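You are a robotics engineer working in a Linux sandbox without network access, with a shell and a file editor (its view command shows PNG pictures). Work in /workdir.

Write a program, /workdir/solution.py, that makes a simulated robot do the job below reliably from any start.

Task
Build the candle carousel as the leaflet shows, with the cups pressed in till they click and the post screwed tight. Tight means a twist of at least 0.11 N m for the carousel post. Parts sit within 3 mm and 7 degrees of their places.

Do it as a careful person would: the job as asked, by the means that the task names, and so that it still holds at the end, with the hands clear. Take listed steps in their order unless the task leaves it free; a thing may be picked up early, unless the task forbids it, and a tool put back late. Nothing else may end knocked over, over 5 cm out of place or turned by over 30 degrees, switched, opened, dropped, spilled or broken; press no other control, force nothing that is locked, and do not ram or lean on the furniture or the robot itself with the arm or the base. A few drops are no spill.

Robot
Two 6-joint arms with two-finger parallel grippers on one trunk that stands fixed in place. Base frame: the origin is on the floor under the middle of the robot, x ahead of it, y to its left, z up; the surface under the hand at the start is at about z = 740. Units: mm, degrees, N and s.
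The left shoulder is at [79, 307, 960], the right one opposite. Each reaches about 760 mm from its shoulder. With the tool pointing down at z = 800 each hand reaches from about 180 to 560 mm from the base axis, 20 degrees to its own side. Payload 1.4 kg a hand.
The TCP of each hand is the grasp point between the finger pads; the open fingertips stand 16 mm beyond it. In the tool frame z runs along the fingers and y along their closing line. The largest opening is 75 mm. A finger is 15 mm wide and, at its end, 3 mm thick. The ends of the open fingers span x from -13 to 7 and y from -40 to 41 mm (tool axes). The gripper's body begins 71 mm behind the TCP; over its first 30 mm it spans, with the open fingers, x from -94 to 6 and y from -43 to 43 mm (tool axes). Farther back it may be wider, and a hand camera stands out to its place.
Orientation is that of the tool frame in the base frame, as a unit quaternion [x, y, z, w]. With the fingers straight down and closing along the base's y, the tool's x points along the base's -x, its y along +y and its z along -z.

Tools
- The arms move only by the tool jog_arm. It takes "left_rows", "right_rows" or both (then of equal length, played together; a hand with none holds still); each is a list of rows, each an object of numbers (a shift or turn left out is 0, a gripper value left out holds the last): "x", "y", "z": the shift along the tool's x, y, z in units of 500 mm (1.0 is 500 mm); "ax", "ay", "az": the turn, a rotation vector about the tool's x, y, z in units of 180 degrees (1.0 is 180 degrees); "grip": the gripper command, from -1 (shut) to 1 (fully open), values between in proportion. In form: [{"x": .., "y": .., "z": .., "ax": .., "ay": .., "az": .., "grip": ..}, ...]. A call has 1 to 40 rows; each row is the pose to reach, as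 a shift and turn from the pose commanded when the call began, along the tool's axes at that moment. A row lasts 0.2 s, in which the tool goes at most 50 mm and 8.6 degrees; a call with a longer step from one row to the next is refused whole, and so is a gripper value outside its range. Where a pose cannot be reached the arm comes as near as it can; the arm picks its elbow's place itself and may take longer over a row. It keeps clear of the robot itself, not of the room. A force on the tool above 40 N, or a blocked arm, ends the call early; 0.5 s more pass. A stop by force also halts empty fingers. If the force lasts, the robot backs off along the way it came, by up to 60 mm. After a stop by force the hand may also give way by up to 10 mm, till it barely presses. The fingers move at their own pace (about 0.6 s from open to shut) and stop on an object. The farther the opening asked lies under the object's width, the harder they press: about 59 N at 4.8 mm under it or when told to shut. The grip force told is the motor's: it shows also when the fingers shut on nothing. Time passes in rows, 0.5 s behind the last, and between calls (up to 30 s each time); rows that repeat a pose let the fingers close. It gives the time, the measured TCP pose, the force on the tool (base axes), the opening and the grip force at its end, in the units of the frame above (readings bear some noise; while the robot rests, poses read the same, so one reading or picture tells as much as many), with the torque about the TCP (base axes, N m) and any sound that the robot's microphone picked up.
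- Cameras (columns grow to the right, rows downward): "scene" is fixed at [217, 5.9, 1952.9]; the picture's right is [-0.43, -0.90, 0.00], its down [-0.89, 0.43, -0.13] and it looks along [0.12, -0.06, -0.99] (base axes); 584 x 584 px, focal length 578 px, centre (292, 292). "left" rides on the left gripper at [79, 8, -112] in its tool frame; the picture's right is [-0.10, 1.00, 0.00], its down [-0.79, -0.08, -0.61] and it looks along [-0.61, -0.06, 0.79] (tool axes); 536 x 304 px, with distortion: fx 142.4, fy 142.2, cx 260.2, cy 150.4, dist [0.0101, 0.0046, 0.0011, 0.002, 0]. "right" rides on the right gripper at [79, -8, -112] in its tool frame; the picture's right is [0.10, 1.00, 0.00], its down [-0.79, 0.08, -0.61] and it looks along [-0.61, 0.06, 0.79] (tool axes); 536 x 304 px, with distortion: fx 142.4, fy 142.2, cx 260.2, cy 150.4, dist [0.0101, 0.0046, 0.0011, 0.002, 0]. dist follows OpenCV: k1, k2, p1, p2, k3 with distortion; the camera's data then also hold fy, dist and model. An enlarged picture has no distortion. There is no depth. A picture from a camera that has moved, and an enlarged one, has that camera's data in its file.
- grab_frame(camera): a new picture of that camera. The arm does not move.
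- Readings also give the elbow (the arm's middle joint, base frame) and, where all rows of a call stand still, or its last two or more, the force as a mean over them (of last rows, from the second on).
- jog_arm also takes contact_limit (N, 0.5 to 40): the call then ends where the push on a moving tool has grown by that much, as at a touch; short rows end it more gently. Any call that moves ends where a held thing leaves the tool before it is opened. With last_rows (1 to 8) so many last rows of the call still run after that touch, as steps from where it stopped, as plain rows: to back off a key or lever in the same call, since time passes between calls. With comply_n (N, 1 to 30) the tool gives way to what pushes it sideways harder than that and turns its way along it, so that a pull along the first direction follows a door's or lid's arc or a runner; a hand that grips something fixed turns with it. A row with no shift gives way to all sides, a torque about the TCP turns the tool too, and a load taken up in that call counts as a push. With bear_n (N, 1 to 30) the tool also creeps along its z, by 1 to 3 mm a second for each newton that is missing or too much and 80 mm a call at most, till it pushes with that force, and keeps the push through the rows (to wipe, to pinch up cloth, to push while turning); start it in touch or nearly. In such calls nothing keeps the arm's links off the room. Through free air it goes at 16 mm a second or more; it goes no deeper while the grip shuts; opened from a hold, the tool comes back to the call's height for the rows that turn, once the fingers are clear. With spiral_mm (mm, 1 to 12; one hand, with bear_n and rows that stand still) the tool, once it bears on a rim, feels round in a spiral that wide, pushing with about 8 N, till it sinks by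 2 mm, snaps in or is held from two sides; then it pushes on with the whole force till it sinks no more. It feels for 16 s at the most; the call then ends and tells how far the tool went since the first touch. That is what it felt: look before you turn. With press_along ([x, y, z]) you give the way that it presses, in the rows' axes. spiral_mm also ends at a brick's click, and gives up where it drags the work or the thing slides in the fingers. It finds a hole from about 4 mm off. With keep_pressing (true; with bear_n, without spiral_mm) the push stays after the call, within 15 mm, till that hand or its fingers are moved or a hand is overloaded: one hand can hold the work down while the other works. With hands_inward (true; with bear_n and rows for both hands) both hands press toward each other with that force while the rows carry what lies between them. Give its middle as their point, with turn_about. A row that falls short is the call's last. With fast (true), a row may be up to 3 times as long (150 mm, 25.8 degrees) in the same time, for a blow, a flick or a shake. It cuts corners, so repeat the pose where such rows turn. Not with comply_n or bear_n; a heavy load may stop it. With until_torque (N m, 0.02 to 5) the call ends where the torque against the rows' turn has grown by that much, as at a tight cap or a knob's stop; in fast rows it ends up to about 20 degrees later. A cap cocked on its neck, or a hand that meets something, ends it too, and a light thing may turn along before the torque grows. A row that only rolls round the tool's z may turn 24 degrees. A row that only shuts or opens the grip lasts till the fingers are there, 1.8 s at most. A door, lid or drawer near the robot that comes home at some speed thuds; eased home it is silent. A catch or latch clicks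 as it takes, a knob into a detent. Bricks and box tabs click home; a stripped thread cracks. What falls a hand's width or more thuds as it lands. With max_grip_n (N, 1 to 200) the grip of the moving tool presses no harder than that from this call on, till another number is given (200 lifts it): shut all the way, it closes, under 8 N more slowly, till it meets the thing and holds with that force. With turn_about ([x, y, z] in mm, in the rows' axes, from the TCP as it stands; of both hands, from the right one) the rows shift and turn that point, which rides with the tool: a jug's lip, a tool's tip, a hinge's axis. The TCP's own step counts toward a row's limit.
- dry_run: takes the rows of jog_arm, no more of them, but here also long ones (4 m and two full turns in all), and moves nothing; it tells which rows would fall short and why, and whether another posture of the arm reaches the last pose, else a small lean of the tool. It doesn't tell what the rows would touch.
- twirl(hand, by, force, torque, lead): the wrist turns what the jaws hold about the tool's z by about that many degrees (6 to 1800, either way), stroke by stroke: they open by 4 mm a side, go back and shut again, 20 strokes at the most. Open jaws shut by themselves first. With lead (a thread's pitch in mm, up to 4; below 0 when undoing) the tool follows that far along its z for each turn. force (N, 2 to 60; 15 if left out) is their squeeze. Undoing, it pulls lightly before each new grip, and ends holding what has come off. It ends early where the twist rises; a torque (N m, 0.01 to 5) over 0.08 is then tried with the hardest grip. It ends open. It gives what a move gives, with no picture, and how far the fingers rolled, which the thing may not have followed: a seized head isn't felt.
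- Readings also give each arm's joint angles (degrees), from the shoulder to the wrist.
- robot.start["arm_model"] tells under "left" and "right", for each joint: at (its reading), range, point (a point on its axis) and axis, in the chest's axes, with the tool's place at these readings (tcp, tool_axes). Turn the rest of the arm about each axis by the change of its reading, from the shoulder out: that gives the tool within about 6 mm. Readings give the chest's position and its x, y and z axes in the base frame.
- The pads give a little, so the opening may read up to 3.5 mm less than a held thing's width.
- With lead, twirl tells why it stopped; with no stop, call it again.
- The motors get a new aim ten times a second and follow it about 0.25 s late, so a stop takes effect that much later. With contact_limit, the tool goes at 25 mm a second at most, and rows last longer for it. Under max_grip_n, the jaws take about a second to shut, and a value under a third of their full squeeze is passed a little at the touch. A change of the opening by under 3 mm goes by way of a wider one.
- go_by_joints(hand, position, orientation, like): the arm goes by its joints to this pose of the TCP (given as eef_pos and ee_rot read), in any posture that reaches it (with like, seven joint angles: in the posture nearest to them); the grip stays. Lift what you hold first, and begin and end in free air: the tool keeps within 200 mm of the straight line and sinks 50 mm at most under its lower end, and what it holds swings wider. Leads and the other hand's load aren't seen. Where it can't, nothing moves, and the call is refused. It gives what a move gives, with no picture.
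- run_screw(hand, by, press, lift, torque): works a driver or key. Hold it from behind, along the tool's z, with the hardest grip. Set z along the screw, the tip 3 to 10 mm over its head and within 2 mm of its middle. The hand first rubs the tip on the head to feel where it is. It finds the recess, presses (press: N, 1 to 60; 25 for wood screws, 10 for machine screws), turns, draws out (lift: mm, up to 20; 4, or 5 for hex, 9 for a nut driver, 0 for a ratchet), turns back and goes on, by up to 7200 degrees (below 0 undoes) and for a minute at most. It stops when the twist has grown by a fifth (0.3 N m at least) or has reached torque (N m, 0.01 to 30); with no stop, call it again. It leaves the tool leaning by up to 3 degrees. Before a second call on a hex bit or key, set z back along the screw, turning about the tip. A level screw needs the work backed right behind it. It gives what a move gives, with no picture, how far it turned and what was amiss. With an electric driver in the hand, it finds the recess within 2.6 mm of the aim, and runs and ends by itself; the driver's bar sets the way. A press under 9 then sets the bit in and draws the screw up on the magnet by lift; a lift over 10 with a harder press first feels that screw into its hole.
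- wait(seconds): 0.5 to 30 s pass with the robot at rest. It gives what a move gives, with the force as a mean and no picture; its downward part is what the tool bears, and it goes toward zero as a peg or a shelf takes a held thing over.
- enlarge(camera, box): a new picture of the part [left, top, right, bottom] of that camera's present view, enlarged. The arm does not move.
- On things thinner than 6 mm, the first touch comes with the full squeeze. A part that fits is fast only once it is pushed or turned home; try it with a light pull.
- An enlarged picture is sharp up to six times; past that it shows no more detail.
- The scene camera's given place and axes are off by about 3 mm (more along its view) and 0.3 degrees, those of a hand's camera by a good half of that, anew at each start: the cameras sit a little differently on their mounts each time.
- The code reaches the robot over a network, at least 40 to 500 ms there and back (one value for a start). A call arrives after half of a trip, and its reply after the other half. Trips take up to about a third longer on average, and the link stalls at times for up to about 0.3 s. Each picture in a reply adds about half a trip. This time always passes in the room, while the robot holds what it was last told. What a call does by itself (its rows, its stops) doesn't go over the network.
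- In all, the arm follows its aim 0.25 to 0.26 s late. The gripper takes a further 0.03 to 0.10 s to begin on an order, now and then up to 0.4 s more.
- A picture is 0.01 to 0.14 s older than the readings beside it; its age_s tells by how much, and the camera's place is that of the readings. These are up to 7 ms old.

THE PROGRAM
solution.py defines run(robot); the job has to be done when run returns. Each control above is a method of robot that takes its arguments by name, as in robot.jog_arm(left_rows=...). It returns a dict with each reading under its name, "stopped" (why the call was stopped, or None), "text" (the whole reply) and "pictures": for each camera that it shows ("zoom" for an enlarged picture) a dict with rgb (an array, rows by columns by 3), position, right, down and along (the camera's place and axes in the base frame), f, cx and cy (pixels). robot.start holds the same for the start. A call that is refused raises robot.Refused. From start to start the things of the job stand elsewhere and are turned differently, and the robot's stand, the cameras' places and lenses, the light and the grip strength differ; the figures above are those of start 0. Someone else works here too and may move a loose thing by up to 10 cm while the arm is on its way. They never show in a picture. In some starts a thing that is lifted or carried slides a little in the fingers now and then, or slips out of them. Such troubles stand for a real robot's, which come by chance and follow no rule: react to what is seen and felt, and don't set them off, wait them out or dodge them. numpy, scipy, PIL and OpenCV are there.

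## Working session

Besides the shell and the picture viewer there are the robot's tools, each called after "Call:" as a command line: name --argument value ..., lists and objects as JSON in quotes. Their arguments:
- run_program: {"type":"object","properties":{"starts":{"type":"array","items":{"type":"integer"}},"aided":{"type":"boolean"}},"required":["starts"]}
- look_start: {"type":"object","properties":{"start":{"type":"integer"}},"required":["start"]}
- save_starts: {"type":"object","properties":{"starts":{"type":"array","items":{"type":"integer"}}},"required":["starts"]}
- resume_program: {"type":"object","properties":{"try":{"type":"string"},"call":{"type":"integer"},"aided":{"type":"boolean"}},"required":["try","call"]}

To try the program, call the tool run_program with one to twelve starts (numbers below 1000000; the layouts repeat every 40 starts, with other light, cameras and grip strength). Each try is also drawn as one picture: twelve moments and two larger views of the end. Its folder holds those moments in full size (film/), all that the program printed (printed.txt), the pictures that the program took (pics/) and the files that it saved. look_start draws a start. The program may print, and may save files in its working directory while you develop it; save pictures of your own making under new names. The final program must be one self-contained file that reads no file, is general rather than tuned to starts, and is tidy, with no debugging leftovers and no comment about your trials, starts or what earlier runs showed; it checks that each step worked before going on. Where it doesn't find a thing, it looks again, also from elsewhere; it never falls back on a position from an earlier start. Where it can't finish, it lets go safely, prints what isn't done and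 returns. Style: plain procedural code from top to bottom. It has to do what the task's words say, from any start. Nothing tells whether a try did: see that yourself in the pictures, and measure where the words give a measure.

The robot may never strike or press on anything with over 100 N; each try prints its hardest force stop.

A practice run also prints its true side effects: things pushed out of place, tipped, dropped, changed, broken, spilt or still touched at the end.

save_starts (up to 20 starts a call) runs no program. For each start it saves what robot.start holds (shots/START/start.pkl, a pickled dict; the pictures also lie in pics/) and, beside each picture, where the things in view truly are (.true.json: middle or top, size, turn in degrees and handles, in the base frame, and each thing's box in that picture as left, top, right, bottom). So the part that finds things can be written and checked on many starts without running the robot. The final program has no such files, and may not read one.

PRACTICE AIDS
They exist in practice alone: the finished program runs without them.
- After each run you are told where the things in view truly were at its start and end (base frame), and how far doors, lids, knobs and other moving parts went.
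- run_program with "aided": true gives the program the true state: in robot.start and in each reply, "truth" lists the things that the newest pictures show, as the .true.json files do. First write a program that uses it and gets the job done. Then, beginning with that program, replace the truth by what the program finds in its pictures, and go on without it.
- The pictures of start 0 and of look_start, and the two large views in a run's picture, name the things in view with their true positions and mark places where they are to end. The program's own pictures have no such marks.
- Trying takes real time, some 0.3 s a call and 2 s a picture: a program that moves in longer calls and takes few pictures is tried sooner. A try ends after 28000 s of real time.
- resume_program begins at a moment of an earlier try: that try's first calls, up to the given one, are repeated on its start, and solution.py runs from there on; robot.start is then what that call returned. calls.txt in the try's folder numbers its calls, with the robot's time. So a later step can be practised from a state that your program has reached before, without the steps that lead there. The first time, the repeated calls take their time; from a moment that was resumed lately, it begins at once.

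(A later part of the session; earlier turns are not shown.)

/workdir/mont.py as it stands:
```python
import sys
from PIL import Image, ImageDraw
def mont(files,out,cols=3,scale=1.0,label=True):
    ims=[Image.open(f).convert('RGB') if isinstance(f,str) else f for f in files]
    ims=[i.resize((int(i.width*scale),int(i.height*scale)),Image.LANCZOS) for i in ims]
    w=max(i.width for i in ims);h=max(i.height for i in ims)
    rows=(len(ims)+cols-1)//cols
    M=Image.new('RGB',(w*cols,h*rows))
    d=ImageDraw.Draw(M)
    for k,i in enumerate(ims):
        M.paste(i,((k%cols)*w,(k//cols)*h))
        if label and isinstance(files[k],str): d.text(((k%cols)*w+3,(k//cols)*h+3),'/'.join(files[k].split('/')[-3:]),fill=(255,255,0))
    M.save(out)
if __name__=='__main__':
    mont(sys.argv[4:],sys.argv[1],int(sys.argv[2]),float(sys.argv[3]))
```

Call:
run_program --starts '[90,91,92,93,94,95,96,97,98,99]'

```text
start 90: the program ran to its end; ended at 2367 s after 1131 calls; force stops 0; side effects: none; picture: runs/047_start90/film.png
truly, at the start (base frame, mm): carousel base middle [515.0, -123.0, 756.0], turned -91.0 degrees; small red candle middle [548.0, 276.0, 788.0], turned -104.0 degrees; small red candle middle [538.0, 237.0, 788.0], turned -104.0 degrees; small red candle middle [529.0, 199.0, 788.0], turned -104.0 degrees; small red candle middle [519.0, 160.0, 788.0], turned -104.0 degrees; rotor hub middle [424.0, -341.0, 762.0], turned 1.0 degrees; rotor vane middle [637.0, 24.0, 750.0], turned -21.0 degrees; rotor vane middle [638.0, -137.0, 750.0], turned 74.0 degrees; rotor vane middle [463.0, -556.0, 750.0], turned -43.0 degrees; rotor vane middle [438.0, -465.0, 750.0], turned -54.0 degrees; rotor vane middle [609.0, -382.0, 750.0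], turned -151.0 degrees; rotor vane middle [564.0, -577.0, 750.0], turned -14.0 degrees; candle cup middle [411.0, 62.0, 754.0], turned -93.0 degrees; candle cup middle [359.0, -180.0, 754.0], turned 100.0 degrees; candle cup middle [327.0, 54.0, 754.0], turned 4.0 degrees; candle cup middle [381.0, 276.0, 754.0], turned 131.0 degrees
truly, at the end (base frame, mm): carousel base middle [374.0, -44.0, 756.0], turned 34.0 degrees; small red candle middle [435.0, -56.0, 807.0], turned -132.0 degrees; small red candle middle [363.0, -105.0, 807.0], turned -160.0 degrees; small red candle middle [313.0, -33.0, 807.0], turned -142.0 degrees; small red candle middle [386.0, 17.0, 807.0], turned 6.0 degrees; rotor hub middle [374.0, -44.0, 946.0], turned 15.0 degrees; rotor vane middle [312.0, -61.0, 945.0], turned -165.0 degrees; rotor vane middle [357.0, -107.0, 945.0], turned -105.0 degrees; rotor vane middle [437.0, -28.0, 945.0], turned 15.0 degrees; rotor vane middle [392.0, 18.0, 945.0], turned 75.0 degrees; rotor vane middle [329.0, 2.0, 945.0], turned 135.0 degrees; rotor vane middle [420.0, -90.0, 945.0], turned -44.0 degrees; candle cup middle [313.0, -33.0, 768.0], turned 168.0 degrees; candle cup middle [363.0, -105.0, 768.0], turned 41.0 degrees; candle cup middle [386.0, 17.0, 768.0], turned 97.0 degrees; candle cup middle [435.0, -56.0, 768.0], turned -63.0 degrees
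The carousel is built.

start 91: the program ran to its end; ended at 2004 s after 1150 calls; force stops 0; side effects: none; picture: runs/047_start91/film.png
truly, at the start (base frame, mm): carousel base middle [441.0, 66.0, 756.0], turned -17.0 degrees; small red candle middle [454.0, 458.0, 788.0], turned -91.0 degrees; small red candle middle [454.0, 418.0, 788.0], turned -91.0 degrees; small red candle middle [453.0, 378.0, 788.0], turned -91.0 degrees; small red candle middle [453.0, 338.0, 788.0], turned -91.0 degrees; rotor hub middle [369.0, -126.0, 762.0], turned 144.0 degrees; rotor vane middle [591.0, 105.0, 750.0], turned 57.0 degrees; rotor vane middle [545.0, -459.0, 750.0], turned -58.0 degrees; rotor vane middle [547.0, -137.0, 750.0], turned -100.0 degrees; rotor vane middle [607.0, -233.0, 750.0], turned -55.0 degrees; rotor vane middle [385.0, -261.0, 750.0], turned 53.0 degrees; rotor vane middle [549.0, -318.0, 750.0], turned -61.0 degrees; candle cup middle [283.0, 114.0, 754.0], turned -6.0 degrees; candle cup middle [574.0, 450.0, 754.0], turned 35.0 degrees; candle cup middle [260.0, 42.0, 754.0], turned -117.0 degrees; candle cup middle [523.0, 298.0, 754.0], turned -1.0 degrees
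truly, at the end (base frame, mm): carousel base middle [320.0, 22.0, 756.0], turned -31.0 degrees; small red candle middle [305.0, 82.0, 807.0], turned -75.0 degrees; small red candle middle [260.0, 7.0, 807.0], turned 150.0 degrees; small red candle middle [335.0, -38.0, 807.0], turned -134.0 degrees; small red candle middle [380.0, 38.0, 808.0], turned -148.0 degrees; rotor hub middle [320.0, 22.0, 946.0], turned -171.0 degrees; rotor vane middle [361.0, -28.0, 945.0], turned -51.0 degrees; rotor vane middle [384.0, 33.0, 944.0], turned 9.0 degrees; rotor vane middle [298.0, -39.0, 945.0], turned -111.0 degrees; rotor vane middle [279.0, 72.0, 945.0], turned 129.0 degrees; rotor vane middle [256.0, 11.0, 945.0], turned -171.0 degrees; rotor vane middle [343.0, 83.0, 944.0], turned 69.0 degrees; candle cup middle [380.0, 37.0, 769.0], turned 32.0 degrees; candle cup middle [305.0, 82.0, 768.0], turned -73.0 degrees; candle cup middle [260.0, 7.0, 768.0], turned -164.0 degrees; candle cup middle [335.0, -38.0, 768.0], turned -154.0 degrees
Not built in: 1 x cup, not clicked (the hub is not where it was seen).

start 92: the program ran to its end; ended at 1694 s after 976 calls; force stops 0; side effects: none; picture: runs/047_start92/film.png
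truly, at the start (base frame, mm): carousel base middle [389.0, 17.0, 756.0], turned -172.0 degrees; small red candle middle [510.0, 360.0, 788.0], turned -90.0 degrees; small red candle middle [510.0, 320.0, 788.0], turned -90.0 degrees; small red candle middle [510.0, 280.0, 788.0], turned -90.0 degrees; small red candle middle [510.0, 240.0, 788.0], turned -90.0 degrees; rotor hub middle [363.0, -231.0, 762.0], turned -165.0 degrees; rotor vane middle [607.0, -44.0, 750.0], turned 38.0 degrees; rotor vane middle [393.0, -458.0, 750.0], turned -90.0 degrees; rotor vane middle [569.0, -166.0, 750.0], turned 82.0 degrees; rotor vane middle [508.0, -306.0, 753.0], turned 101.0 degrees; rotor vane middle [607.0, -270.0, 750.0], turned -9.0 degrees; rotor vane middle [530.0, -423.0, 750.0], turned 102.0 degrees; candle cup middle [545.0, 86.0, 754.0], turned 109.0 degrees; candle cup middle [591.0, 395.0, 754.0], turned -97.0 degrees; candle cup middle [387.0, 367.0, 754.0], turned 92.0 degrees; candle cup middle [669.0, 260.0, 754.0], turned 59.0 degrees
truly, at the end (base frame, mm): carousel base middle [318.0, 2.0, 756.0], turned 174.0 degrees; small red candle middle [279.0, 51.0, 807.0], turned -126.0 degrees; small red candle middle [357.0, -45.0, 807.0], turned -171.0 degrees; small red candle middle [367.0, 42.0, 807.0], turned -56.0 degrees; rotor hub middle [318.0, 2.0, 946.0], turned -89.0 degrees; rotor vane middle [375.0, -29.0, 945.0], turned -29.0 degrees; rotor vane middle [262.0, 33.0, 945.0], turned 151.0 degrees; rotor vane middle [317.0, 67.0, 945.0], turned 91.0 degrees; rotor vane middle [374.0, 36.0, 945.0], turned 31.0 degrees; rotor vane middle [319.0, -62.0, 945.0], turned -90.0 degrees; candle cup middle [270.0, -37.0, 768.0], turned 165.0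 degrees; candle cup middle [358.0, -46.0, 768.0], turned 173.0 degrees; candle cup middle [367.0, 42.0, 768.0], turned 56.0 degrees; candle cup middle [279.0, 51.0, 768.0], turned -39.0 degrees; carousel post middle [318.0, 2.0, 859.0], turned -127.0 degrees; vane rack middle [470.0, -300.0, 753.0], turned -90.0 degrees
The carousel is built.

start 93: the program ran to its end; ended at 2037 s after 1200 calls; force stops 0; side effects: none; picture: runs/047_start93/film.png
truly, at the start (base frame, mm): carousel base middle [488.0, -104.0, 756.0], turned -171.0 degrees; small red candle middle [420.0, 232.0, 788.0], turned -105.0 degrees; small red candle middle [410.0, 193.0, 788.0], turned -105.0 degrees; small red candle middle [399.0, 155.0, 788.0], turned -105.0 degrees; small red candle middle [388.0, 116.0, 788.0], turned -105.0 degrees; rotor hub middle [301.0, -247.0, 762.0], turned 30.0 degrees; rotor vane middle [248.0, -64.0, 750.0], turned -120.0 degrees; rotor vane middle [319.0, -98.0, 750.0], turned 111.0 degrees; rotor vane middle [468.0, -595.0, 750.0], turned 16.0 degrees; rotor vane middle [365.0, -512.0, 750.0], turned -122.0 degrees; rotor vane middle [231.0, -364.0, 750.0], turned 74.0 degrees; rotor vane middle [561.0, -435.0, 750.0], turned -91.0 degrees; candle cup middle [222.0, 224.0, 754.0], turned 121.0 degrees; candle cup middle [507.0, 183.0, 754.0], turned 74.0 degrees; candle cup middle [536.0, 322.0, 754.0], turned 154.0 degrees; candle cup middle [529.0, 97.0, 754.0], turned -138.0 degrees
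truly, at the end (base frame, mm): carousel base middle [474.0, -141.0, 756.0], turned -169.0 degrees; small red candle middle [509.0, -90.0, 807.0], turned -28.0 degrees; small red candle middle [525.0, -175.0, 807.0], turned 155.0 degrees; small red candle middle [423.0, -106.0, 807.0], turned 55.0 degrees; small red candle middle [440.0, -192.0, 807.0], turned 39.0 degrees; rotor hub middle [474.0, -141.0, 946.0], turned -44.0 degrees; rotor vane middle [427.0, -96.0, 945.0], turned 136.0 degrees; rotor vane middle [412.0, -159.0, 944.0], turned -164.0 degrees; rotor vane middle [459.0, -204.0, 944.0], turned -104.0 degrees; rotor vane middle [521.0, -186.0, 945.0], turned -44.0 degrees; rotor vane middle [536.0, -122.0, 945.0], turned 16.0 degrees; rotor vane middle [489.0, -78.0, 945.0], turned 76.0 degrees; candle cup middle [526.0, -176.0, 768.0], turned 73.0 degrees; candle cup middle [423.0, -106.0, 768.0], turned -139.0 degrees; candle cup middle [439.0, -192.0, 768.0], turned -86.0 degrees; candle cup middle [509.0, -89.0, 768.0], turned 163.0 degrees
The carousel is built.

start 94: the program ran to its end; ended at 2106 s after 1144 calls; force stops 0; side effects: none; picture: runs/047_start94/film.png
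truly, at the start (base frame, mm): carousel base middle [414.0, 33.0, 756.0], turned -74.0 degrees; small red candle middle [562.0, 373.0, 788.0], turned -96.0 degrees; small red candle middle [557.0, 334.0, 788.0], turned -96.0 degrees; small red candle middle [553.0, 294.0, 788.0], turned -96.0 degrees; small red candle middle [549.0, 254.0, 788.0], turned -96.0 degrees; rotor hub middle [372.0, -218.0, 762.0], turned 162.0 degrees; rotor vane middle [613.0, -212.0, 751.0], turned 119.0 degrees; rotor vane middle [394.0, -417.0, 750.0], turned -169.0 degrees; rotor vane middle [623.0, -67.0, 750.0], turned -35.0 degrees; rotor vane middle [637.0, -418.0, 750.0], turned -95.0 degrees; rotor vane middle [420.0, -334.0, 750.0], turned -33.0 degrees; rotor vane middle [485.0, -456.0, 750.0], turned -98.0 degrees; candle cup middle [362.0, 345.0, 754.0], turned -110.0 degrees; candle cup middle [384.0, 226.0, 754.0], turned -111.0 degrees; candle cup middle [725.0, 259.0, 754.0], turned 122.0 degrees; candle cup middle [450.0, 434.0, 754.0], turned 74.0 degrees
truly, at the end (base frame, mm): carousel base middle [374.0, -62.0, 756.0], turned -86.0 degrees; small red candle middle [421.0, -102.0, 807.0], turned -159.0 degrees; small red candle middle [327.0, -21.0, 807.0], turned -130.0 degrees; small red candle middle [333.0, -109.0, 807.0], turned -142.0 degrees; small red candle middle [414.0, -15.0, 807.0], turned 5.0 degrees; rotor hub middle [373.0, -62.0, 946.0], turned 8.0 degrees; rotor vane middle [309.0, -71.0, 945.0], turned -172.0 degrees; rotor vane middle [333.0, -11.0, 945.0], turned 128.0 degrees; rotor vane middle [413.0, -113.0, 945.0], turned -52.0 degrees; rotor vane middle [437.0, -53.0, 945.0], turned 8.0 degrees; rotor vane middle [349.0, -122.0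, 945.0], turned -112.0 degrees; rotor vane middle [398.0, -2.0, 945.0], turned 68.0 degrees; candle cup middle [333.0, -109.0, 768.0], turned 164.0 degrees; candle cup middle [414.0, -15.0, 768.0], turned -106.0 degrees; candle cup middle [421.0, -102.0, 768.0], turned 66.0 degrees; carousel post middle [374.0, -62.0, 859.0], turned -146.0 degrees
The carousel is built.

start 95: the program ran to its end; ended at 66 s after 44 calls; force stops 0; side effects: none; picture: runs/047_start95/film.png
truly, at the start (base frame, mm): carousel base middle [405.0, -68.0, 756.0], turned 7.0 degrees; small red candle middle [325.0, 257.0, 788.0], turned -80.0 degrees; small red candle middle [332.0, 218.0, 788.0], turned -80.0 degrees; small red candle middle [339.0, 179.0, 788.0], turned -80.0 degrees; small red candle middle [347.0, 139.0, 788.0], turned -80.0 degrees; rotor hub middle [209.0, -241.0, 762.0], turned -24.0 degrees; rotor vane middle [227.0, -411.0, 750.0], turned 144.0 degrees; rotor vane middle [509.0, -376.0, 750.0], turned -67.0 degrees; rotor vane middle [364.0, -235.0, 750.0], turned 48.0 degrees; rotor vane middle [343.0, -582.0, 750.0], turned -5.0 degrees; rotor vane middle [251.0, -488.0, 750.0], turned -171.0 degrees; rotor vane middle [500.0, -494.0, 750.0], turned -64.0 degrees; candle cup middle [174.0, 369.0, 754.0], turned 0.0 degrees; candle cup middle [223.0, 285.0, 754.0], turned 85.0 degrees; candle cup middle [241.0, 156.0, 754.0], turned 77.0 degrees; candle cup middle [190.0, 3.0, 754.0], turned 92.0 degrees
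truly, at the end (base frame, mm): carousel base middle [405.0, -68.0, 756.0], turned 7.0 degrees; small red candle middle [325.0, 257.0, 788.0], turned -80.0 degrees; small red candle middle [332.0, 218.0, 788.0], turned -80.0 degrees; small red candle middle [339.0, 179.0, 788.0], turned -80.0 degrees; small red candle middle [347.0, 139.0, 788.0], turned -80.0 degrees; rotor hub middle [209.0, -241.0, 762.0], turned -24.0 degrees; rotor vane middle [227.0, -411.0, 750.0], turned 144.0 degrees; rotor vane middle [509.0, -376.0, 750.0], turned -67.0 degrees; rotor vane middle [364.0, -235.0, 750.0], turned 48.0 degrees; rotor vane middle [343.0, -582.0, 750.0], turned -5.0 degrees; rotor vane middle [251.0, -488.0, 750.0], turned -171.0 degrees; rotor vane middle [500.0, -494.0, 750.0], turned -64.0 degrees; candle cup middle [174.0, 369.0, 754.0], turned 0.0 degrees; candle cup middle [223.0, 285.0, 754.0], turned 85.0 degrees; candle cup middle [241.0, 156.0, 754.0], turned 77.0 degrees; candle cup middle [190.0, 3.0, 754.0], turned 92.0 degrees
  return _methods._mean(a, axis=axis, dtype=dtype,
  ret = um.true_divide(
Not built in: 1 x post, 4 x cup, 4 x candle, 1 x hub, 6 x vane (the right camera does not see the fingers).

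start 96: the program ran to its end; ended at 1659 s after 953 calls; force stops 0; side effects: none; picture: runs/047_start96/film.png
truly, at the start (base frame, mm): carousel base middle [358.0, 5.0, 756.0], turned 91.0 degrees; small red candle middle [427.0, 338.0, 788.0], turned -88.0 degrees; small red candle middle [429.0, 298.0, 788.0], turned -88.0 degrees; small red candle middle [430.0, 258.0, 788.0], turned -88.0 degrees; small red candle middle [431.0, 218.0, 788.0], turned -88.0 degrees; rotor hub middle [230.0, -296.0, 762.0], turned -93.0 degrees; rotor vane middle [253.0, -398.0, 750.0], turned -17.0 degrees; rotor vane middle [353.0, -555.0, 750.0], turned -153.0 degrees; rotor vane middle [408.0, -399.0, 750.0], turned -121.0 degrees; rotor vane middle [489.0, -394.0, 750.0], turned 48.0 degrees; rotor vane middle [509.0, -319.0, 750.0], turned -29.0 degrees; rotor vane middle [379.0, -466.0, 770.0], turned -4.0 degrees; candle cup middle [274.0, 242.0, 754.0], turned 135.0 degrees; candle cup middle [490.0, 78.0, 754.0], turned 32.0 degrees; candle cup middle [188.0, 193.0, 754.0], turned -176.0 degrees; candle cup middle [251.0, -155.0, 754.0], turned 53.0 degrees
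truly, at the end (base frame, mm): carousel base middle [360.0, 3.0, 756.0], turned 93.0 degrees; small red candle middle [314.0, 45.0, 807.0], turned 123.0 degrees; small red candle middle [406.0, -38.0, 807.0], turned -162.0 degrees; small red candle middle [401.0, 50.0, 807.0], turned -86.0 degrees; small red candle middle [319.0, -43.0, 807.0], turned -151.0 degrees; rotor hub middle [360.0, 3.0, 946.0], turned 137.0 degrees; rotor vane middle [313.0, 47.0, 945.0], turned 137.0 degrees; rotor vane middle [407.0, -41.0, 945.0], turned -43.0 degrees; rotor vane middle [298.0, -16.0, 945.0], turned -163.0 degrees; rotor vane middle [375.0, 66.0, 945.0], turned 77.0 degrees; rotor vane middle [345.0, -60.0, 945.0], turned -104.0 degrees; candle cup middle [401.0, 50.0, 768.0], turned 166.0 degrees; candle cup middle [319.0, -43.0, 768.0], turned 53.0 degrees; candle cup middle [314.0, 45.0, 768.0], turned 48.0 degrees; candle cup middle [406.0, -38.0, 768.0], turned 10.0 degrees; carousel post middle [360.0, 3.0, 859.0], turned -117.0 degrees
The carousel is built.

start 97: the program ran to its end; ended at 2304 s after 1160 calls; force stops 0; side effects: none; picture: runs/047_start97/film.png
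truly, at the start (base frame, mm): carousel base middle [594.0, 56.0, 756.0], turned -83.0 degrees; small red candle middle [498.0, 402.0, 788.0], turned -114.0 degrees; small red candle middle [482.0, 365.0, 788.0], turned -114.0 degrees; small red candle middle [466.0, 329.0, 788.0], turned -114.0 degrees; rotor hub middle [394.0, -86.0, 762.0], turned 24.0 degrees; rotor vane middle [423.0, 67.0, 750.0], turned 144.0 degrees; rotor vane middle [529.0, -445.0, 750.0], turned 122.0 degrees; rotor vane middle [630.0, -108.0, 750.0], turned 75.0 degrees; rotor vane middle [648.0, -334.0, 750.0], turned -90.0 degrees; rotor vane middle [577.0, -251.0, 750.0], turned -113.0 degrees; rotor vane middle [421.0, -251.0, 750.0], turned -73.0 degrees; candle cup middle [317.0, 45.0, 754.0], turned -118.0 degrees; candle cup middle [637.0, 327.0, 754.0], turned 126.0 degrees; candle cup middle [691.0, 495.0, 754.0], turned 89.0 degrees; candle cup middle [329.0, 300.0, 754.0], turned -27.0 degrees; carousel post middle [428.0, 241.0, 845.0], turned -114.0 degrees
truly, at the end (base frame, mm): carousel base middle [560.0, 141.0, 756.0], turned -50.0 degrees; small red candle middle [565.0, 202.0, 807.0], turned -82.0 degrees; small red candle middle [554.0, 79.0, 807.0], turned -155.0 degrees; small red candle middle [621.0, 135.0, 807.0], turned -157.0 degrees; small red candle middle [498.0, 147.0, 807.0], turned -9.0 degrees; rotor hub middle [559.0, 141.0, 946.0], turned -164.0 degrees; rotor vane middle [513.0, 185.0, 944.0], turned 136.0 degrees; rotor vane middle [497.0, 123.0, 944.0], turned -164.0 degrees; rotor vane middle [575.0, 204.0, 945.0], turned 76.0 degrees; rotor vane middle [544.0, 78.0, 945.0], turned -104.0 degrees; rotor vane middle [622.0, 159.0, 945.0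], turned 16.0 degrees; rotor vane middle [606.0, 96.0, 945.0], turned -44.0 degrees; candle cup middle [554.0, 79.0, 768.0], turned -94.0 degrees; candle cup middle [621.0, 135.0, 768.0], turned 108.0 degrees; candle cup middle [498.0, 146.0, 768.0], turned 52.0 degrees; candle cup middle [565.0, 202.0, 768.0], turned -1.0 degrees
The carousel is built.

start 98: the program ran to its end; ended at 2248 s after 1360 calls; force stops 0; side effects: none; picture: runs/047_start98/film.png
truly, at the start (base frame, mm): carousel base middle [488.0, -84.0, 756.0], turned 5.0 degrees; small red candle middle [571.0, 254.0, 788.0], turned -101.0 degrees; small red candle middle [563.0, 215.0, 788.0], turned -101.0 degrees; small red candle middle [555.0, 176.0, 788.0], turned -101.0 degrees; small red candle middle [548.0, 137.0, 788.0], turned -101.0 degrees; rotor hub middle [423.0, -247.0, 762.0], turned -79.0 degrees; rotor vane middle [382.0, -364.0, 750.0], turned -81.0 degrees; rotor vane middle [483.0, -410.0, 750.0], turned 101.0 degrees; rotor vane middle [462.0, -516.0, 750.0], turned -145.0 degrees; rotor vane middle [603.0, -367.0, 750.0], turned -162.0 degrees; rotor vane middle [617.0, -462.0, 750.0], turned 97.0 degrees; rotor vane middle [655.0, -211.0, 750.0], turned -2.0 degrees; candle cup middle [482.0, 365.0, 754.0], turned 131.0 degrees; candle cup middle [313.0, 335.0, 754.0], turned 85.0 degrees; candle cup middle [635.0, -19.0, 754.0], turned -44.0 degrees; candle cup middle [320.0, 70.0, 754.0], turned -7.0 degrees
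truly, at the end (base frame, mm): carousel base middle [385.0, -57.0, 756.0], turned 83.0 degrees; small red candle middle [347.0, -9.0, 807.0], turned 68.0 degrees; small red candle middle [434.0, -19.0, 807.0], turned 81.0 degrees; small red candle middle [337.0, -96.0, 807.0], turned -141.0 degrees; small red candle middle [424.0, -106.0, 807.0], turned -5.0 degrees; rotor hub middle [385.0, -58.0, 946.0], turned -168.0 degrees; rotor vane middle [365.0, -119.0, 945.0], turned -108.0 degrees; rotor vane middle [343.0, -9.0, 945.0], turned 132.0 degrees; rotor vane middle [449.0, -44.0, 945.0], turned 12.0 degrees; rotor vane middle [406.0, 4.0, 945.0], turned 72.0 degrees; rotor vane middle [428.0, -106.0, 945.0], turned -48.0 degrees; rotor vane middle [322.0, -71.0, 945.0], turned -168.0 degrees; candle cup middle [424.0, -106.0, 768.0], turned 20.0 degrees; candle cup middle [434.0, -19.0, 768.0], turned 51.0 degrees; candle cup middle [337.0, -96.0, 768.0], turned -21.0 degrees; candle cup middle [347.0, -9.0, 768.0], turned -4.0 degrees
The carousel is built.

start 99: the program ran to its end; ended at 2056 s after 1025 calls; force stops 0; side effects: none; picture: runs/047_start99/film.png
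truly, at the start (base frame, mm): carousel base middle [413.0, -74.0, 756.0], turned -93.0 degrees; small red candle middle [440.0, 334.0, 788.0], turned -88.0 degrees; small red candle middle [442.0, 294.0, 788.0], turned -88.0 degrees; small red candle middle [444.0, 254.0, 788.0], turned -88.0 degrees; small red candle middle [446.0, 214.0, 788.0], turned -88.0 degrees; rotor hub middle [271.0, -253.0, 762.0], turned -44.0 degrees; rotor vane middle [549.0, -356.0, 750.0], turned -21.0 degrees; rotor vane middle [386.0, 59.0, 750.0], turned 163.0 degrees; rotor vane middle [324.0, -400.0, 750.0], turned -167.0 degrees; rotor vane middle [545.0, -139.0, 750.0], turned 58.0 degrees; rotor vane middle [401.0, -559.0, 750.0], turned 142.0 degrees; rotor vane middle [552.0, -404.0, 750.0], turned -22.0 degrees; candle cup middle [349.0, 364.0, 754.0], turned -160.0 degrees; candle cup middle [357.0, 248.0, 754.0], turned -92.0 degrees; candle cup middle [225.0, 237.0, 754.0], turned 64.0 degrees; candle cup middle [233.0, -50.0, 754.0], turned -2.0 degrees
truly, at the end (base frame, mm): carousel base middle [413.0, -71.0, 756.0], turned -91.0 degrees; small red candle middle [457.0, -116.0, 807.0], turned 161.0 degrees; small red candle middle [458.0, -28.0, 807.0], turned 45.0 degrees; small red candle middle [369.0, -114.0, 807.0], turned 106.0 degrees; small red candle middle [370.0, -27.0, 807.0], turned 105.0 degrees; rotor hub middle [413.0, -71.0, 946.0], turned -173.0 degrees; rotor vane middle [438.0, -12.0, 945.0], turned 67.0 degrees; rotor vane middle [374.0, -20.0, 945.0], turned 127.0 degrees; rotor vane middle [477.0, -63.0, 945.0], turned 7.0 degrees; rotor vane middle [349.0, -79.0, 945.0], turned -173.0 degrees; rotor vane middle [388.0, -131.0,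 944.0], turned -113.0 degrees; rotor vane middle [453.0, -123.0, 945.0], turned -53.0 degrees; candle cup middle [458.0, -28.0, 768.0], turned -134.0 degrees; candle cup middle [370.0, -26.0, 768.0], turned 5.0 degrees; candle cup middle [369.0, -114.0, 768.0], turned -88.0 degrees; candle cup middle [456.0, -116.0, 768.0], turned -62.0 degrees
The carousel is built.
```

```bash
cd /workdir; grep -v TEXT runs/047_start95/dev.txt | cut -c1-200 | head -40; ls runs/047_start95/pics | head -30; for s in 90 91 92 93 94 96 97 98 99; do echo == $s; grep "TROUBLE\|pressed again\|heard: pop" runs/047_start$s/dev.txt | cut -c1-140; done
```

```text
[7] mount left True [  78.03    7.82 -112.84] [  79.57    9.93 -110.89]
[11] mount right False [  79.54   -8.69 -112.37] [  79.54   -8.69 -112.37]
[13] mount right False [  79.54   -8.69 -112.37] [  79.54   -8.69 -112.37]
[15] mount right False [  79.54   -8.69 -112.37] [  79.54   -8.69 -112.37]
[15] TROUBLE the right camera does not see the fingers 
[21] mount left True [  78.03    7.82 -112.84] [  79.58    9.92 -110.91]
[25] mount right False [  79.54   -8.69 -112.37] [  79.54   -8.69 -112.37]
[27] mount right False [  79.54   -8.69 -112.37] [  79.54   -8.69 -112.37]
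[29] mount right False [  79.54   -8.69 -112.37] [  79.54   -8.69 -112.37]
[29] TROUBLE the right camera does not see the fingers 
[35] mount left True [  78.03    7.82 -112.84] [  79.55    9.93 -110.91]
[39] mount right False [  79.54   -8.69 -112.37] [  79.54   -8.69 -112.37]
[41] mount right False [  79.54   -8.69 -112.37] [  79.54   -8.69 -112.37]
[43] mount right False [  79.54   -8.69 -112.37] [  79.54   -8.69 -112.37]
[43] TROUBLE the right camera does not see the fingers 
[44] PRINT Not built in: 1 x post, 4 x cup, 4 x candle, 1 x hub, 6 x vane (the right camera does not see the fingers).
[44] END real 53 s cpu 2 s rss 140
000_left.json
000_left.png
000_right.json
000_right.png
000_scene.json
000_scene.png
009_zoom.json
009_zoom.png
014_zoom.json
014_zoom.png
016_zoom.json
016_zoom.png
018_zoom.json
018_zoom.png
026_zoom.json
026_zoom.png
031_zoom.json
031_zoom.png
033_zoom.json
033_zoom.png
035_zoom.json
035_zoom.png
043_zoom.json
043_zoom.png
048_zoom.json
048_zoom.png
050_zoom.json
050_zoom.png
052_zoom.json
052_zoom.png
== 90
[678] TROUBLE forced pop of 0 with candle True left tilt 20
[691] TEXT jog_arm heard: pop
[691] TROUBLE pulled 4 unclicked 1 16.177696880903795
[694] TROUBLE let go, unclicked 1
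[703] pressed again 0 left unclicked 0
== 91
[547] TROUBLE forced pop of 0 with candle True right tilt 20
[565] TEXT jog_arm heard: pop
[565] TROUBLE pulled 6 unclicked 1 33.479100390792496
[568] TROUBLE let go, unclicked 1
[580] pressed again 0 right unclicked 1
[593] pressed again 3 right unclicked 1
[608] pressed again 2 left unclicked 1
[624] pressed again 1 right unclicked 1
[639] pressed again 1 right unclicked 1
[646] TROUBLE the cup is not where it was seen 
[663] pressed again 3 right unclicked 1
[677] pressed again 2 left unclicked 1
[958] TROUBLE the hub is not where it was seen 
== 92
[465] TROUBLE forced pop of 0 with candle True right tilt 20
[478] TEXT jog_arm heard: pop
[478] TROUBLE pulled 2 unclicked 1 2.077883939265348
[481] TROUBLE let go, unclicked 1
[490] pressed again 0 right unclicked 0
== 93
[675] TROUBLE forced pop of 2 with candle True right tilt 20
[688] TEXT jog_arm heard: pop
[688] TROUBLE pulled 4 unclicked 1 14.370835488027751
[691] TROUBLE let go, unclicked 1
[702] pressed again 2 right unclicked 0
== 94
[340] TROUBLE the work is out of the left arm's reach 
[403] TROUBLE something is in the way of the left hand 
[514] TROUBLE forced pop of 3 with candle False left tilt 10
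[527] TEXT jog_arm heard: pop
[527] TROUBLE pulled 3 unclicked 1 5.518482887742721
[530] TROUBLE let go, unclicked 1
[539] pressed again 3 right unclicked 0
== 96
[419] TROUBLE forced pop of 2 with candle True right tilt 20
[432] TEXT jog_arm heard: pop
[432] TROUBLE pulled 4 unclicked 1 14.847714589342445
[435] TROUBLE let go, unclicked 1
[444] pressed again 2 right unclicked 0
== 97
[367] TROUBLE the cup is not where it was seen 
[413] TROUBLE something is in the way of the left hand 
[530] TROUBLE forced pop of 2 with candle True left tilt 20
[543] TEXT jog_arm heard: pop
[543] TROUBLE pulled 3 unclicked 1 8.026537172242797
[546] TROUBLE let go, unclicked 1
[556] pressed again 2 left unclicked 0
[666] TROUBLE the hub has slipped from the fingers 
[668] TROUBLE the left arm was stopped: stopped in row 1 (left hand): the held thing left the tool; the commanded pose is now the measured o
== 98
[314] TROUBLE something is in the way of the right hand 
[526] TROUBLE forced pop of 0 with candle True left tilt 20
[537] TEXT jog_arm heard: pop
[551] TROUBLE pulled 14 unclicked 0 27.70208455621048
[552] TEXT jog_arm heard: pop
[554] TROUBLE let go, unclicked 1
[558] TROUBLE the cup is not where it was seen 
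[672] TEXT jog_arm heard: pop
[674] pressed again 2 right unclicked 1
[688] pressed again 1 right unclicked 1
[702] pressed again 3 right unclicked 1
[715] pressed again 3 right unclicked 1
[728] pressed again 2 right unclicked 1
[743] pressed again 1 right unclicked 1
[751] TROUBLE the cup is not where it was seen 
== 99
[340] TROUBLE the cup is not where it was seen 
[491] TROUBLE forced pop of 2 with candle False right tilt 0
[503] TEXT jog_arm heard: pop
[503] TROUBLE pulled 1 unclicked 1 0.8316827237231337
[506] TROUBLE let go, unclicked 0
```

```bash
cd /workdir && cat src/3_vision.py
```

```text
# ---------------------------------------------------------------- pictures

# Log red/green, log blue/green and log brightness, each against the table's.
COLOURS = {"table": (0.0, 0.0, -0.1), "dark": (0.19, -0.2, -0.6), "white": (0.21, -0.27, 0.35),
           "wood": (0.34, -0.5, 0.3), "brown": (0.44, -0.44, -0.15), "brass": (0.43, -1.05, -0.1),
           "red": (1.05, -0.12, -0.3)}
GREY = np.array([0.18, -0.19])
GRIPPER_BODY = [slab((-94, 6), (-62, 62), (-101, -55)), lathe((32, -160), (32, -101)) - [44, 0, 0]]


def colour_shares(camera, rgb):
    """For each pixel, how likely it is to show each of the colours."""
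    log = np.log(cv2.GaussianBlur(rgb.astype(np.float32), (0, 0), 0.8) + 6)
    tone = np.dstack([log[..., 0] - log[..., 1], log[..., 2] - log[..., 1], log.mean(2)])
    blue = tone[..., 1] - tone[..., 0] > 0.22
    if blue.mean() > 0.1 or ("table tone", camera) not in state:
        state["table tone", camera] = np.median(tone[blue], 0)
    tone -= state["table tone", camera]
    likelihood = {"steel": 0.0}
    for colour, (red, blue, light) in COLOURS.items():
        way = np.array([red, blue]) - GREY
        strength = norm(way)
        way /= strength
        spread = 0.03 + 0.2 * strength, 0.025 + 0.06 * strength, 0.45
        a, b = tone[..., 0] - red, tone[..., 1] - blue
        distance = ((a * way[0] + b * way[1]) / spread[0]) ** 2 + ((b * way[0] - a * way[1]) / spread[1]) ** 2
        distance += ((tone[..., 2] - light) / spread[2]) ** 2
        likelihood[colour] = (1 + distance / 8) ** -5.5 / np.prod(spread)
    total = sum(likelihood.values())
    shares = {colour: (value / total).astype(np.float32) for colour, value in likelihood.items()}
    shares["steel"] = shares["dark"] + shares["white"]
    return shares


def camera_pose(raw):
    axes = Rotation.from_matrix(np.column_stack([raw["right"], raw["down"], raw["along"]]))
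    return pose_of(axes.as_matrix(), raw["position"])


def project(picture, points):
    seen = put(inv(picture["eye"]), points)
    return seen[..., :2] / np.maximum(seen[..., 2:], 5.0) * picture["f"] + picture["centre"]


def on_level(picture, pixel, height):
    """Where the ray through a pixel meets a level plane."""
    ray = picture["eye"][:3, :3] @ np.r_[(pixel - picture["centre"]) / picture["f"], 1]
    return picture["eye"][:3, 3] + ray * (height - picture["eye"][2, 3]) / min(ray[2], -0.02)


def pixel_size(picture, point):
    return max(put(inv(picture["eye"]), [point])[0, 2], 20.0) / picture["f"]


def fill(canvas, pixels, value):
    outline = cv2.convexHull(np.round(np.clip(pixels - 0.5, -4000, 4000) * 8).astype(np.int32))
    cv2.fillConvexPoly(canvas, outline, value, cv2.LINE_8, 3)


def develop(camera, raw):
    """Prepare an enlarged picture: the camera's true pose, the colours and what the robot hides."""
    picture = dict(eye=camera_pose(raw), f=raw["f"], centre=np.array([raw["cx"], raw["cy"]]), screens=[],
                   shares=colour_shares(camera, raw["rgb"]), hidden=np.zeros(raw["rgb"].shape[:2], np.uint8),
                   lab=cv2.GaussianBlur(cv2.cvtColor(raw["rgb"].astype(np.float32) / 255, cv2.COLOR_RGB2Lab),
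                                        (0, 0), 0.8))
    if camera in HANDS:
        arm = state[camera]
        picture["joints"] = joints_for(camera, shift(*arm["root"]) @ picture["eye"] @ inv(arm["told mount"]))
        picture["tool"] = tool_at(camera, picture["joints"] + arm["offsets"])
        picture["eye"] = picture["tool"] @ arm["mount"]
        for corners in [solid[0] for solid in finger_solids(opening_of(camera))] + GRIPPER_BODY:
            corners = put(picture["tool"], corners)
            picture["screens"].append(ConvexHull(corners).equations)
            fill(picture["hidden"], project(picture, corners), 1)
    shelf = SHELF["point"][SHELF["solid"] == 0] - [SHELF_MARGIN, 0, 0]
    picture["screens"].append(ConvexHull(shelf).equations)
    shelf = shelf[put(inv(picture["eye"]), shelf)[:, 2] > 20]
    if len(shelf):
        fill(picture["hidden"], project(picture, shelf), 1)
    return picture


def snap(camera, points, margin=8.0):
    """An enlarged picture that takes in the given points."""
    native = state["robot"].start["pictures"][camera]
    eye = tool_of(camera) @ state[camera]["mount"] if camera in HANDS else camera_pose(native)
    view = dict(eye=eye, f=native["f"], centre=np.array([native["cx"], native["cy"]]))
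    size = np.array(native["rgb"].shape[1::-1], float)
    pixels = np.clip(project(view, points), 0, size)
    half = np.ptp(pixels, axis=0) / 2 + margin / pixel_size(view, np.mean(points, 0))
    half = size / 2 * np.clip(np.max(2 * half / size), 1 / 6, 0.8)
    middle = np.clip((pixels.min(0) + pixels.max(0)) / 2, half, size - half)
    box = [round(float(value), 1) for value in (*(middle - half), *(middle + half))]
    return develop(camera, state["robot"].enlarge(camera=camera, box=box)["pictures"]["zoom"])


# ---------------------------------------------------------------- fitting a model to the edges in a picture

def behind(planes, eye, points, grow):
    """Which points a convex solid, grown a little, hides from the eye."""
    height = points @ planes[:, :3].T + planes[:, 3] - grow
    rate = (eye - points) @ planes[:, :3].T
    cross = -height / np.where(abs(rate) < 1e-9, 1e-9, rate)
    return np.min(np.where(rate >= 0, cross, 1), -1) > np.max(np.where(rate < 0, cross, 0), -1) + 1e-4


def visible_edges(model, pose, picture, around):
    """The model's edge points that the picture shows, which of them are outline, and the outline's share in view."""
    eye = picture["eye"][:3, 3]
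    own_eye = put(inv(pose), [eye])[0]
    front = [np.sum((own_eye - model["point"]) * model[face], 1) > 0 for face in ("first", "second")]
    outline = front[0] != front[1]
    crease = (np.sum(model["first"] * model["second"], 1) < 0.8) | (model["solid"] < 0)
    index = np.flatnonzero(outline | front[0] & crease)
    for number, planes in enumerate(model["planes"]):
        own = np.maximum(model["solid"][index], 0) == number
        index = index[own | ~behind(planes, own_eye, model["point"][index], -0.05)]
    whole = outline[index].sum()
    pixels = project(picture, put(pose, model["point"][index]))
    index = index[np.all((pixels > 3) & (pixels < np.array(picture["hidden"].shape[::-1]) - 3), 1)]
    for planes in picture["screens"]:
        index = index[~behind(planes, eye, put(pose, model["point"][index]), 1.0)]
    ray = put(pose, [model["middle"]])[0] - eye
    for thing in around:
        other, way = MODELS[thing["kind"]], middle_of(thing) - eye
        if norm(way - ray * np.clip(way @ ray / (ray @ ray), 0, 1)) < other["radius"] + model["radius"]:
            into = inv(thing["pose"])
            for planes in other["planes"]:
                index = index[~behind(planes, put(into, [eye])[0], put(into @ pose, model["point"][index]), 0.5)]
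    return index, outline[index], outline[index].sum() / max(whole, 1)


def find_edges(model, pose, picture, index, outline, reach):
    """Look across each edge point for the picture's edge: how far off it lies (mm), and how clear it is."""
    points = put(pose, model["point"][index])
    sight = points - picture["eye"][:3, 3]
    across = np.cross(model["along"][index] @ pose[:3, :3].T, sight)
    across /= norm(across, axis=1, keepdims=True) + 1e-9
    outward = (model["first"] + model["second"])[index] @ pose[:3, :3].T
    across *= np.where(np.sum(across * outward, 1) < 0, -1, 1)[:, None]
    pixels = project(picture, points)
    normal = project(picture, points + model["along"][index] @ pose[:3, :3].T * 0.01) - pixels
    normal = normal[:, ::-1] * [1, -1] / (norm(normal, axis=1, keepdims=True) + 1e-12)
    per_mm = np.sum((project(picture, points + across * 0.01) - pixels) * normal, 1) * 100
    normal *= np.sign(per_mm)[:, None]
    steps = np.arange(-np.ceil(reach) - 2, np.ceil(reach) + 2.1, 0.5)
    lines = (pixels[:, None] + normal[:, None] * steps[:, None] - 0.5).astype(np.float32)

    def sample(image):
        return cv2.remap(image, lines, None, cv2.INTER_LINEAR, borderMode=cv2.BORDER_REPLICATE)

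    lab = sample(picture["lab"])
    slope = norm(lab[:, 2:] - lab[:, :-2], axis=2)
    before, here, after = slope[:, 2:-4], slope[:, 3:-3], slope[:, 4:-2]
    clear = np.minimum(here / 6, 1) * (here >= before) * (here >= after)
    colours = np.array([colour for _, colour in model["solids"]])[model["solid"][index]]
    for colour in set(colours):
        own, rows = sample(picture["shares"][colour]), outline & (colours == colour)
        clear[rows] *= np.minimum((0.2 + own[rows, :-8]) * (1.4 - own[rows, 8:]), 1)
    hole = model["solid"][index] < 0
    inward = np.sum(across * (model["along"][index] @ turn(Z, 90)[:3, :3].T @ pose[:3, :3].T), 1)
    darker = (lab[:, :-8, 0] - lab[:, 8:, 0]) * np.sign(inward)[:, None]
    clear[hole] *= np.clip(darker[hole] / 8, 0, 1)
    best = np.argmax(clear * np.exp(-(steps[4:-4] / reach) ** 2), 1)
    before, here, after, clear = (a[np.arange(len(best)), best] for a in (before, here, after, clear))
    offset = steps[4:-4][best] + np.clip(0.25 * (before - after) / np.minimum(before - 2 * here + after, -1e-6), -1, 1)
    return points, across, offset / np.maximum(abs(per_mm), 1e-6), clear


def fit(model, guess, picture, spread, reach, around=(), axes=None, prior=None):
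    """Move a model onto its edges in the picture, from up to reach mm off; gives its pose and a quality of 0 to 1.

    The spread tells how far it may shift along and turn about the given axes, away from the prior pose.
    """
    prior = guess if prior is None else prior
    middle = put(guess, [model["middle"]])[0]
    axes = shift(*middle) if axes is None else axes
    pixel = pixel_size(picture, middle)
    lever = np.eye(6)
    lever[:3, 3:] = np.radians(np.cross(axes[:3, 3] - guess[:3, 3], np.eye(3)))
    to_axes = np.kron(np.eye(2), axes[:3, :3].T) @ lever / np.array(spread, float)[:, None]
    firm = to_axes.T @ to_axes
    pose, quality = guess, 0.0
    for search in np.r_[np.geomspace(max(reach / pixel, 2.5), 2.5, 6), 2.0, 2.0]:
        index, outline, share = visible_edges(model, pose, picture, around)
        if outline.sum() < 8:
            return pose, 0.0
        points, across, offset, clear = find_edges(model, pose, picture, index, outline, search)
        jacobian = np.c_[across, np.radians(np.cross(points - pose[:3, 3], across))]
        back = np.r_[prior[:3, 3] - pose[:3, 3], as_step(prior @ inv(pose))[3:]]
        noise = np.hypot(0.15, 0.2 * search * pixel)
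        trust = clear * model["length"][index] / 4 * np.where(outline | (model["solid"][index] < 0), 1, 0.3)
        step = np.zeros(6)
        for width in (3, 2, 1.5, 1.5):
            weight = trust / noise ** 2 / (1 + ((offset - jacobian @ step) / (width * noise)) ** 2) ** 2
            step = np.linalg.solve(jacobian.T @ (jacobian * weight[:, None]) + firm,
                                   jacobian.T @ (weight * offset) + firm @ back)
        pose = pose_of(from_step(step)[:3, :3] @ pose[:3, :3], pose[:3, 3] + step[:3])
        hit = np.minimum(clear * 3, 1) * (abs(offset - jacobian @ step) < max(0.9 * pixel, 0.45))
        counted = model["length"][index] * (outline | (model["solid"][index] < 0))
        quality = hit @ counted / counted.sum() * min(1.0, share / model["telling"])
    return pose, quality


def best_fit(model, guesses, *arguments, **options):
    return max((fit(model, guess, *arguments, **options) for guess in guesses), key=lambda result: result[1])


# ---------------------------------------------------------------- searching a picture for a shape

def match(model, poses, picture, reach, around=()):
    """Slide each of the poses level by up to reach mm, to where its colours fit best; best poses first."""
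    middles = put(poses, [model["middle"]])[:, 0]
    pixel = pixel_size(picture, middles.mean(0))
    shrink = max(1.0, model["radius"] / pixel / 28)
    corners = project(picture, put(poses, model["corners"])) / shrink
    border = int(np.ceil(reach / pixel / shrink))
    low = np.floor(corners.min((0, 1))) - 3
    size = (np.ceil(corners.max((0, 1))) + 3 - low).astype(int)
    if size.max() > 400:
        return []
    warp = np.c_[np.eye(2) / shrink, border - low + 0.5 / shrink - 0.5]
    hidden = picture["hidden"].copy()
    colours = sorted({colour for _, colour in model["solids"]})
    for thing in around:
        for points, colour in MODELS[thing["kind"]]["solids"]:
            if colour in colours and thing["kind"] != "leaflet":
                fill(hidden, project(picture, put(thing["pose"], points)), 1)

    def window(image):
        image = cv2.GaussianBlur(image * (1 - hidden), (0, 0), 0.4 * shrink)
        return cv2.warpAffine(image, warp, tuple(size + 2 * border))

    shares = picture["shares"]
    own = sum(shares[colour] for colour in colours if colour != "steel")
    gains = [window(shares[colour] - 0.3 - 0.7 * shares["table"]) for colour in colours] + [window(-0.7 * own)]
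    gains += [window(0.3 - own)] if len(model["holes"]) else []
    ends = np.cumsum([len(points) for points, _ in model["solids"]])[:-1]
    found = []
    for pose, middle, pixels in zip(poses, middles, corners - low):
        labels = np.zeros(size[::-1], np.uint8)
        depths = [norm(put(pose, points).mean(0) - picture["eye"][:3, 3]) for points, _ in model["solids"]]
        pieces = np.split(pixels, ends)
        for k in np.argsort(depths)[::-1]:
            fill(labels, pieces[k], 1 + colours.index(model["solids"][k][1]))
        labels[(cv2.dilate(labels, np.ones((5, 5))) > 0) & (labels == 0)] = len(colours) + 1
        if pose[:3, 2] @ (picture["eye"][:3, 3] - middle) > 0:
            for hole in model["holes"]:
                fill(labels, project(picture, put(pose, hole[-1])) / shrink - low, len(colours) + 2)
        score = sum(cv2.matchTemplate(gain, (labels == 1 + k).astype(np.float32), cv2.TM_CCORR)
                    for k, gain in enumerate(gains))
        _, best, _, place = cv2.minMaxLoc(score)
        pixel_found = project(picture, [middle])[0] + (np.array(place) - border) * shrink
        found.append((best, shift(*(on_level(picture, pixel_found, middle[2]) - middle)) @ pose))
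    return [pose for _, pose in sorted(found, key=lambda entry: -entry[0])]


def patches(picture, colour, height, least_area):
    """The patches of one colour on the table, within reach, that no known thing explains, as pixel count and place."""
    hidden = picture["hidden"].copy()
    for thing in things:
        for points, _ in MODELS[thing["kind"]]["solids"]:
            fill(hidden, project(picture, put(thing["pose"], points)), 1)
    mask = (picture["shares"][colour] > 0.5) & (cv2.dilate(hidden, np.ones((5, 5))) == 0)
    mask = cv2.morphologyEx(mask.astype(np.uint8), cv2.MORPH_OPEN, np.ones((3, 3)))
    _, _, stats, centres = cv2.connectedComponentsWithStats(mask)
    found = []
    for pixels, centre in zip(stats[1:, cv2.CC_STAT_AREA], centres[1:]):
        place = on_level(picture, centre + 0.5, TABLE + height)
        on_table = np.all((place[:2] > state["table"][0]) & (place[:2] < state["table"][1]))
        near = min(norm((place - arm_root(hand)[:3, 3])[:2]) for hand in HANDS) < 700
        if on_table and near and pixels * pixel_size(picture, place) ** 2 > least_area:
            found.append((pixels, place))
    return found
```

```bash
cd /workdir && P=runs/047_start95/pics; python mont.py v/a.png 3 1 $P/000_left.png $P/000_right.png $P/000_scene.png $P/009_zoom.png $P/014_zoom.png $P/016_zoom.png $P/018_zoom.png
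```

```text
(no output)
```

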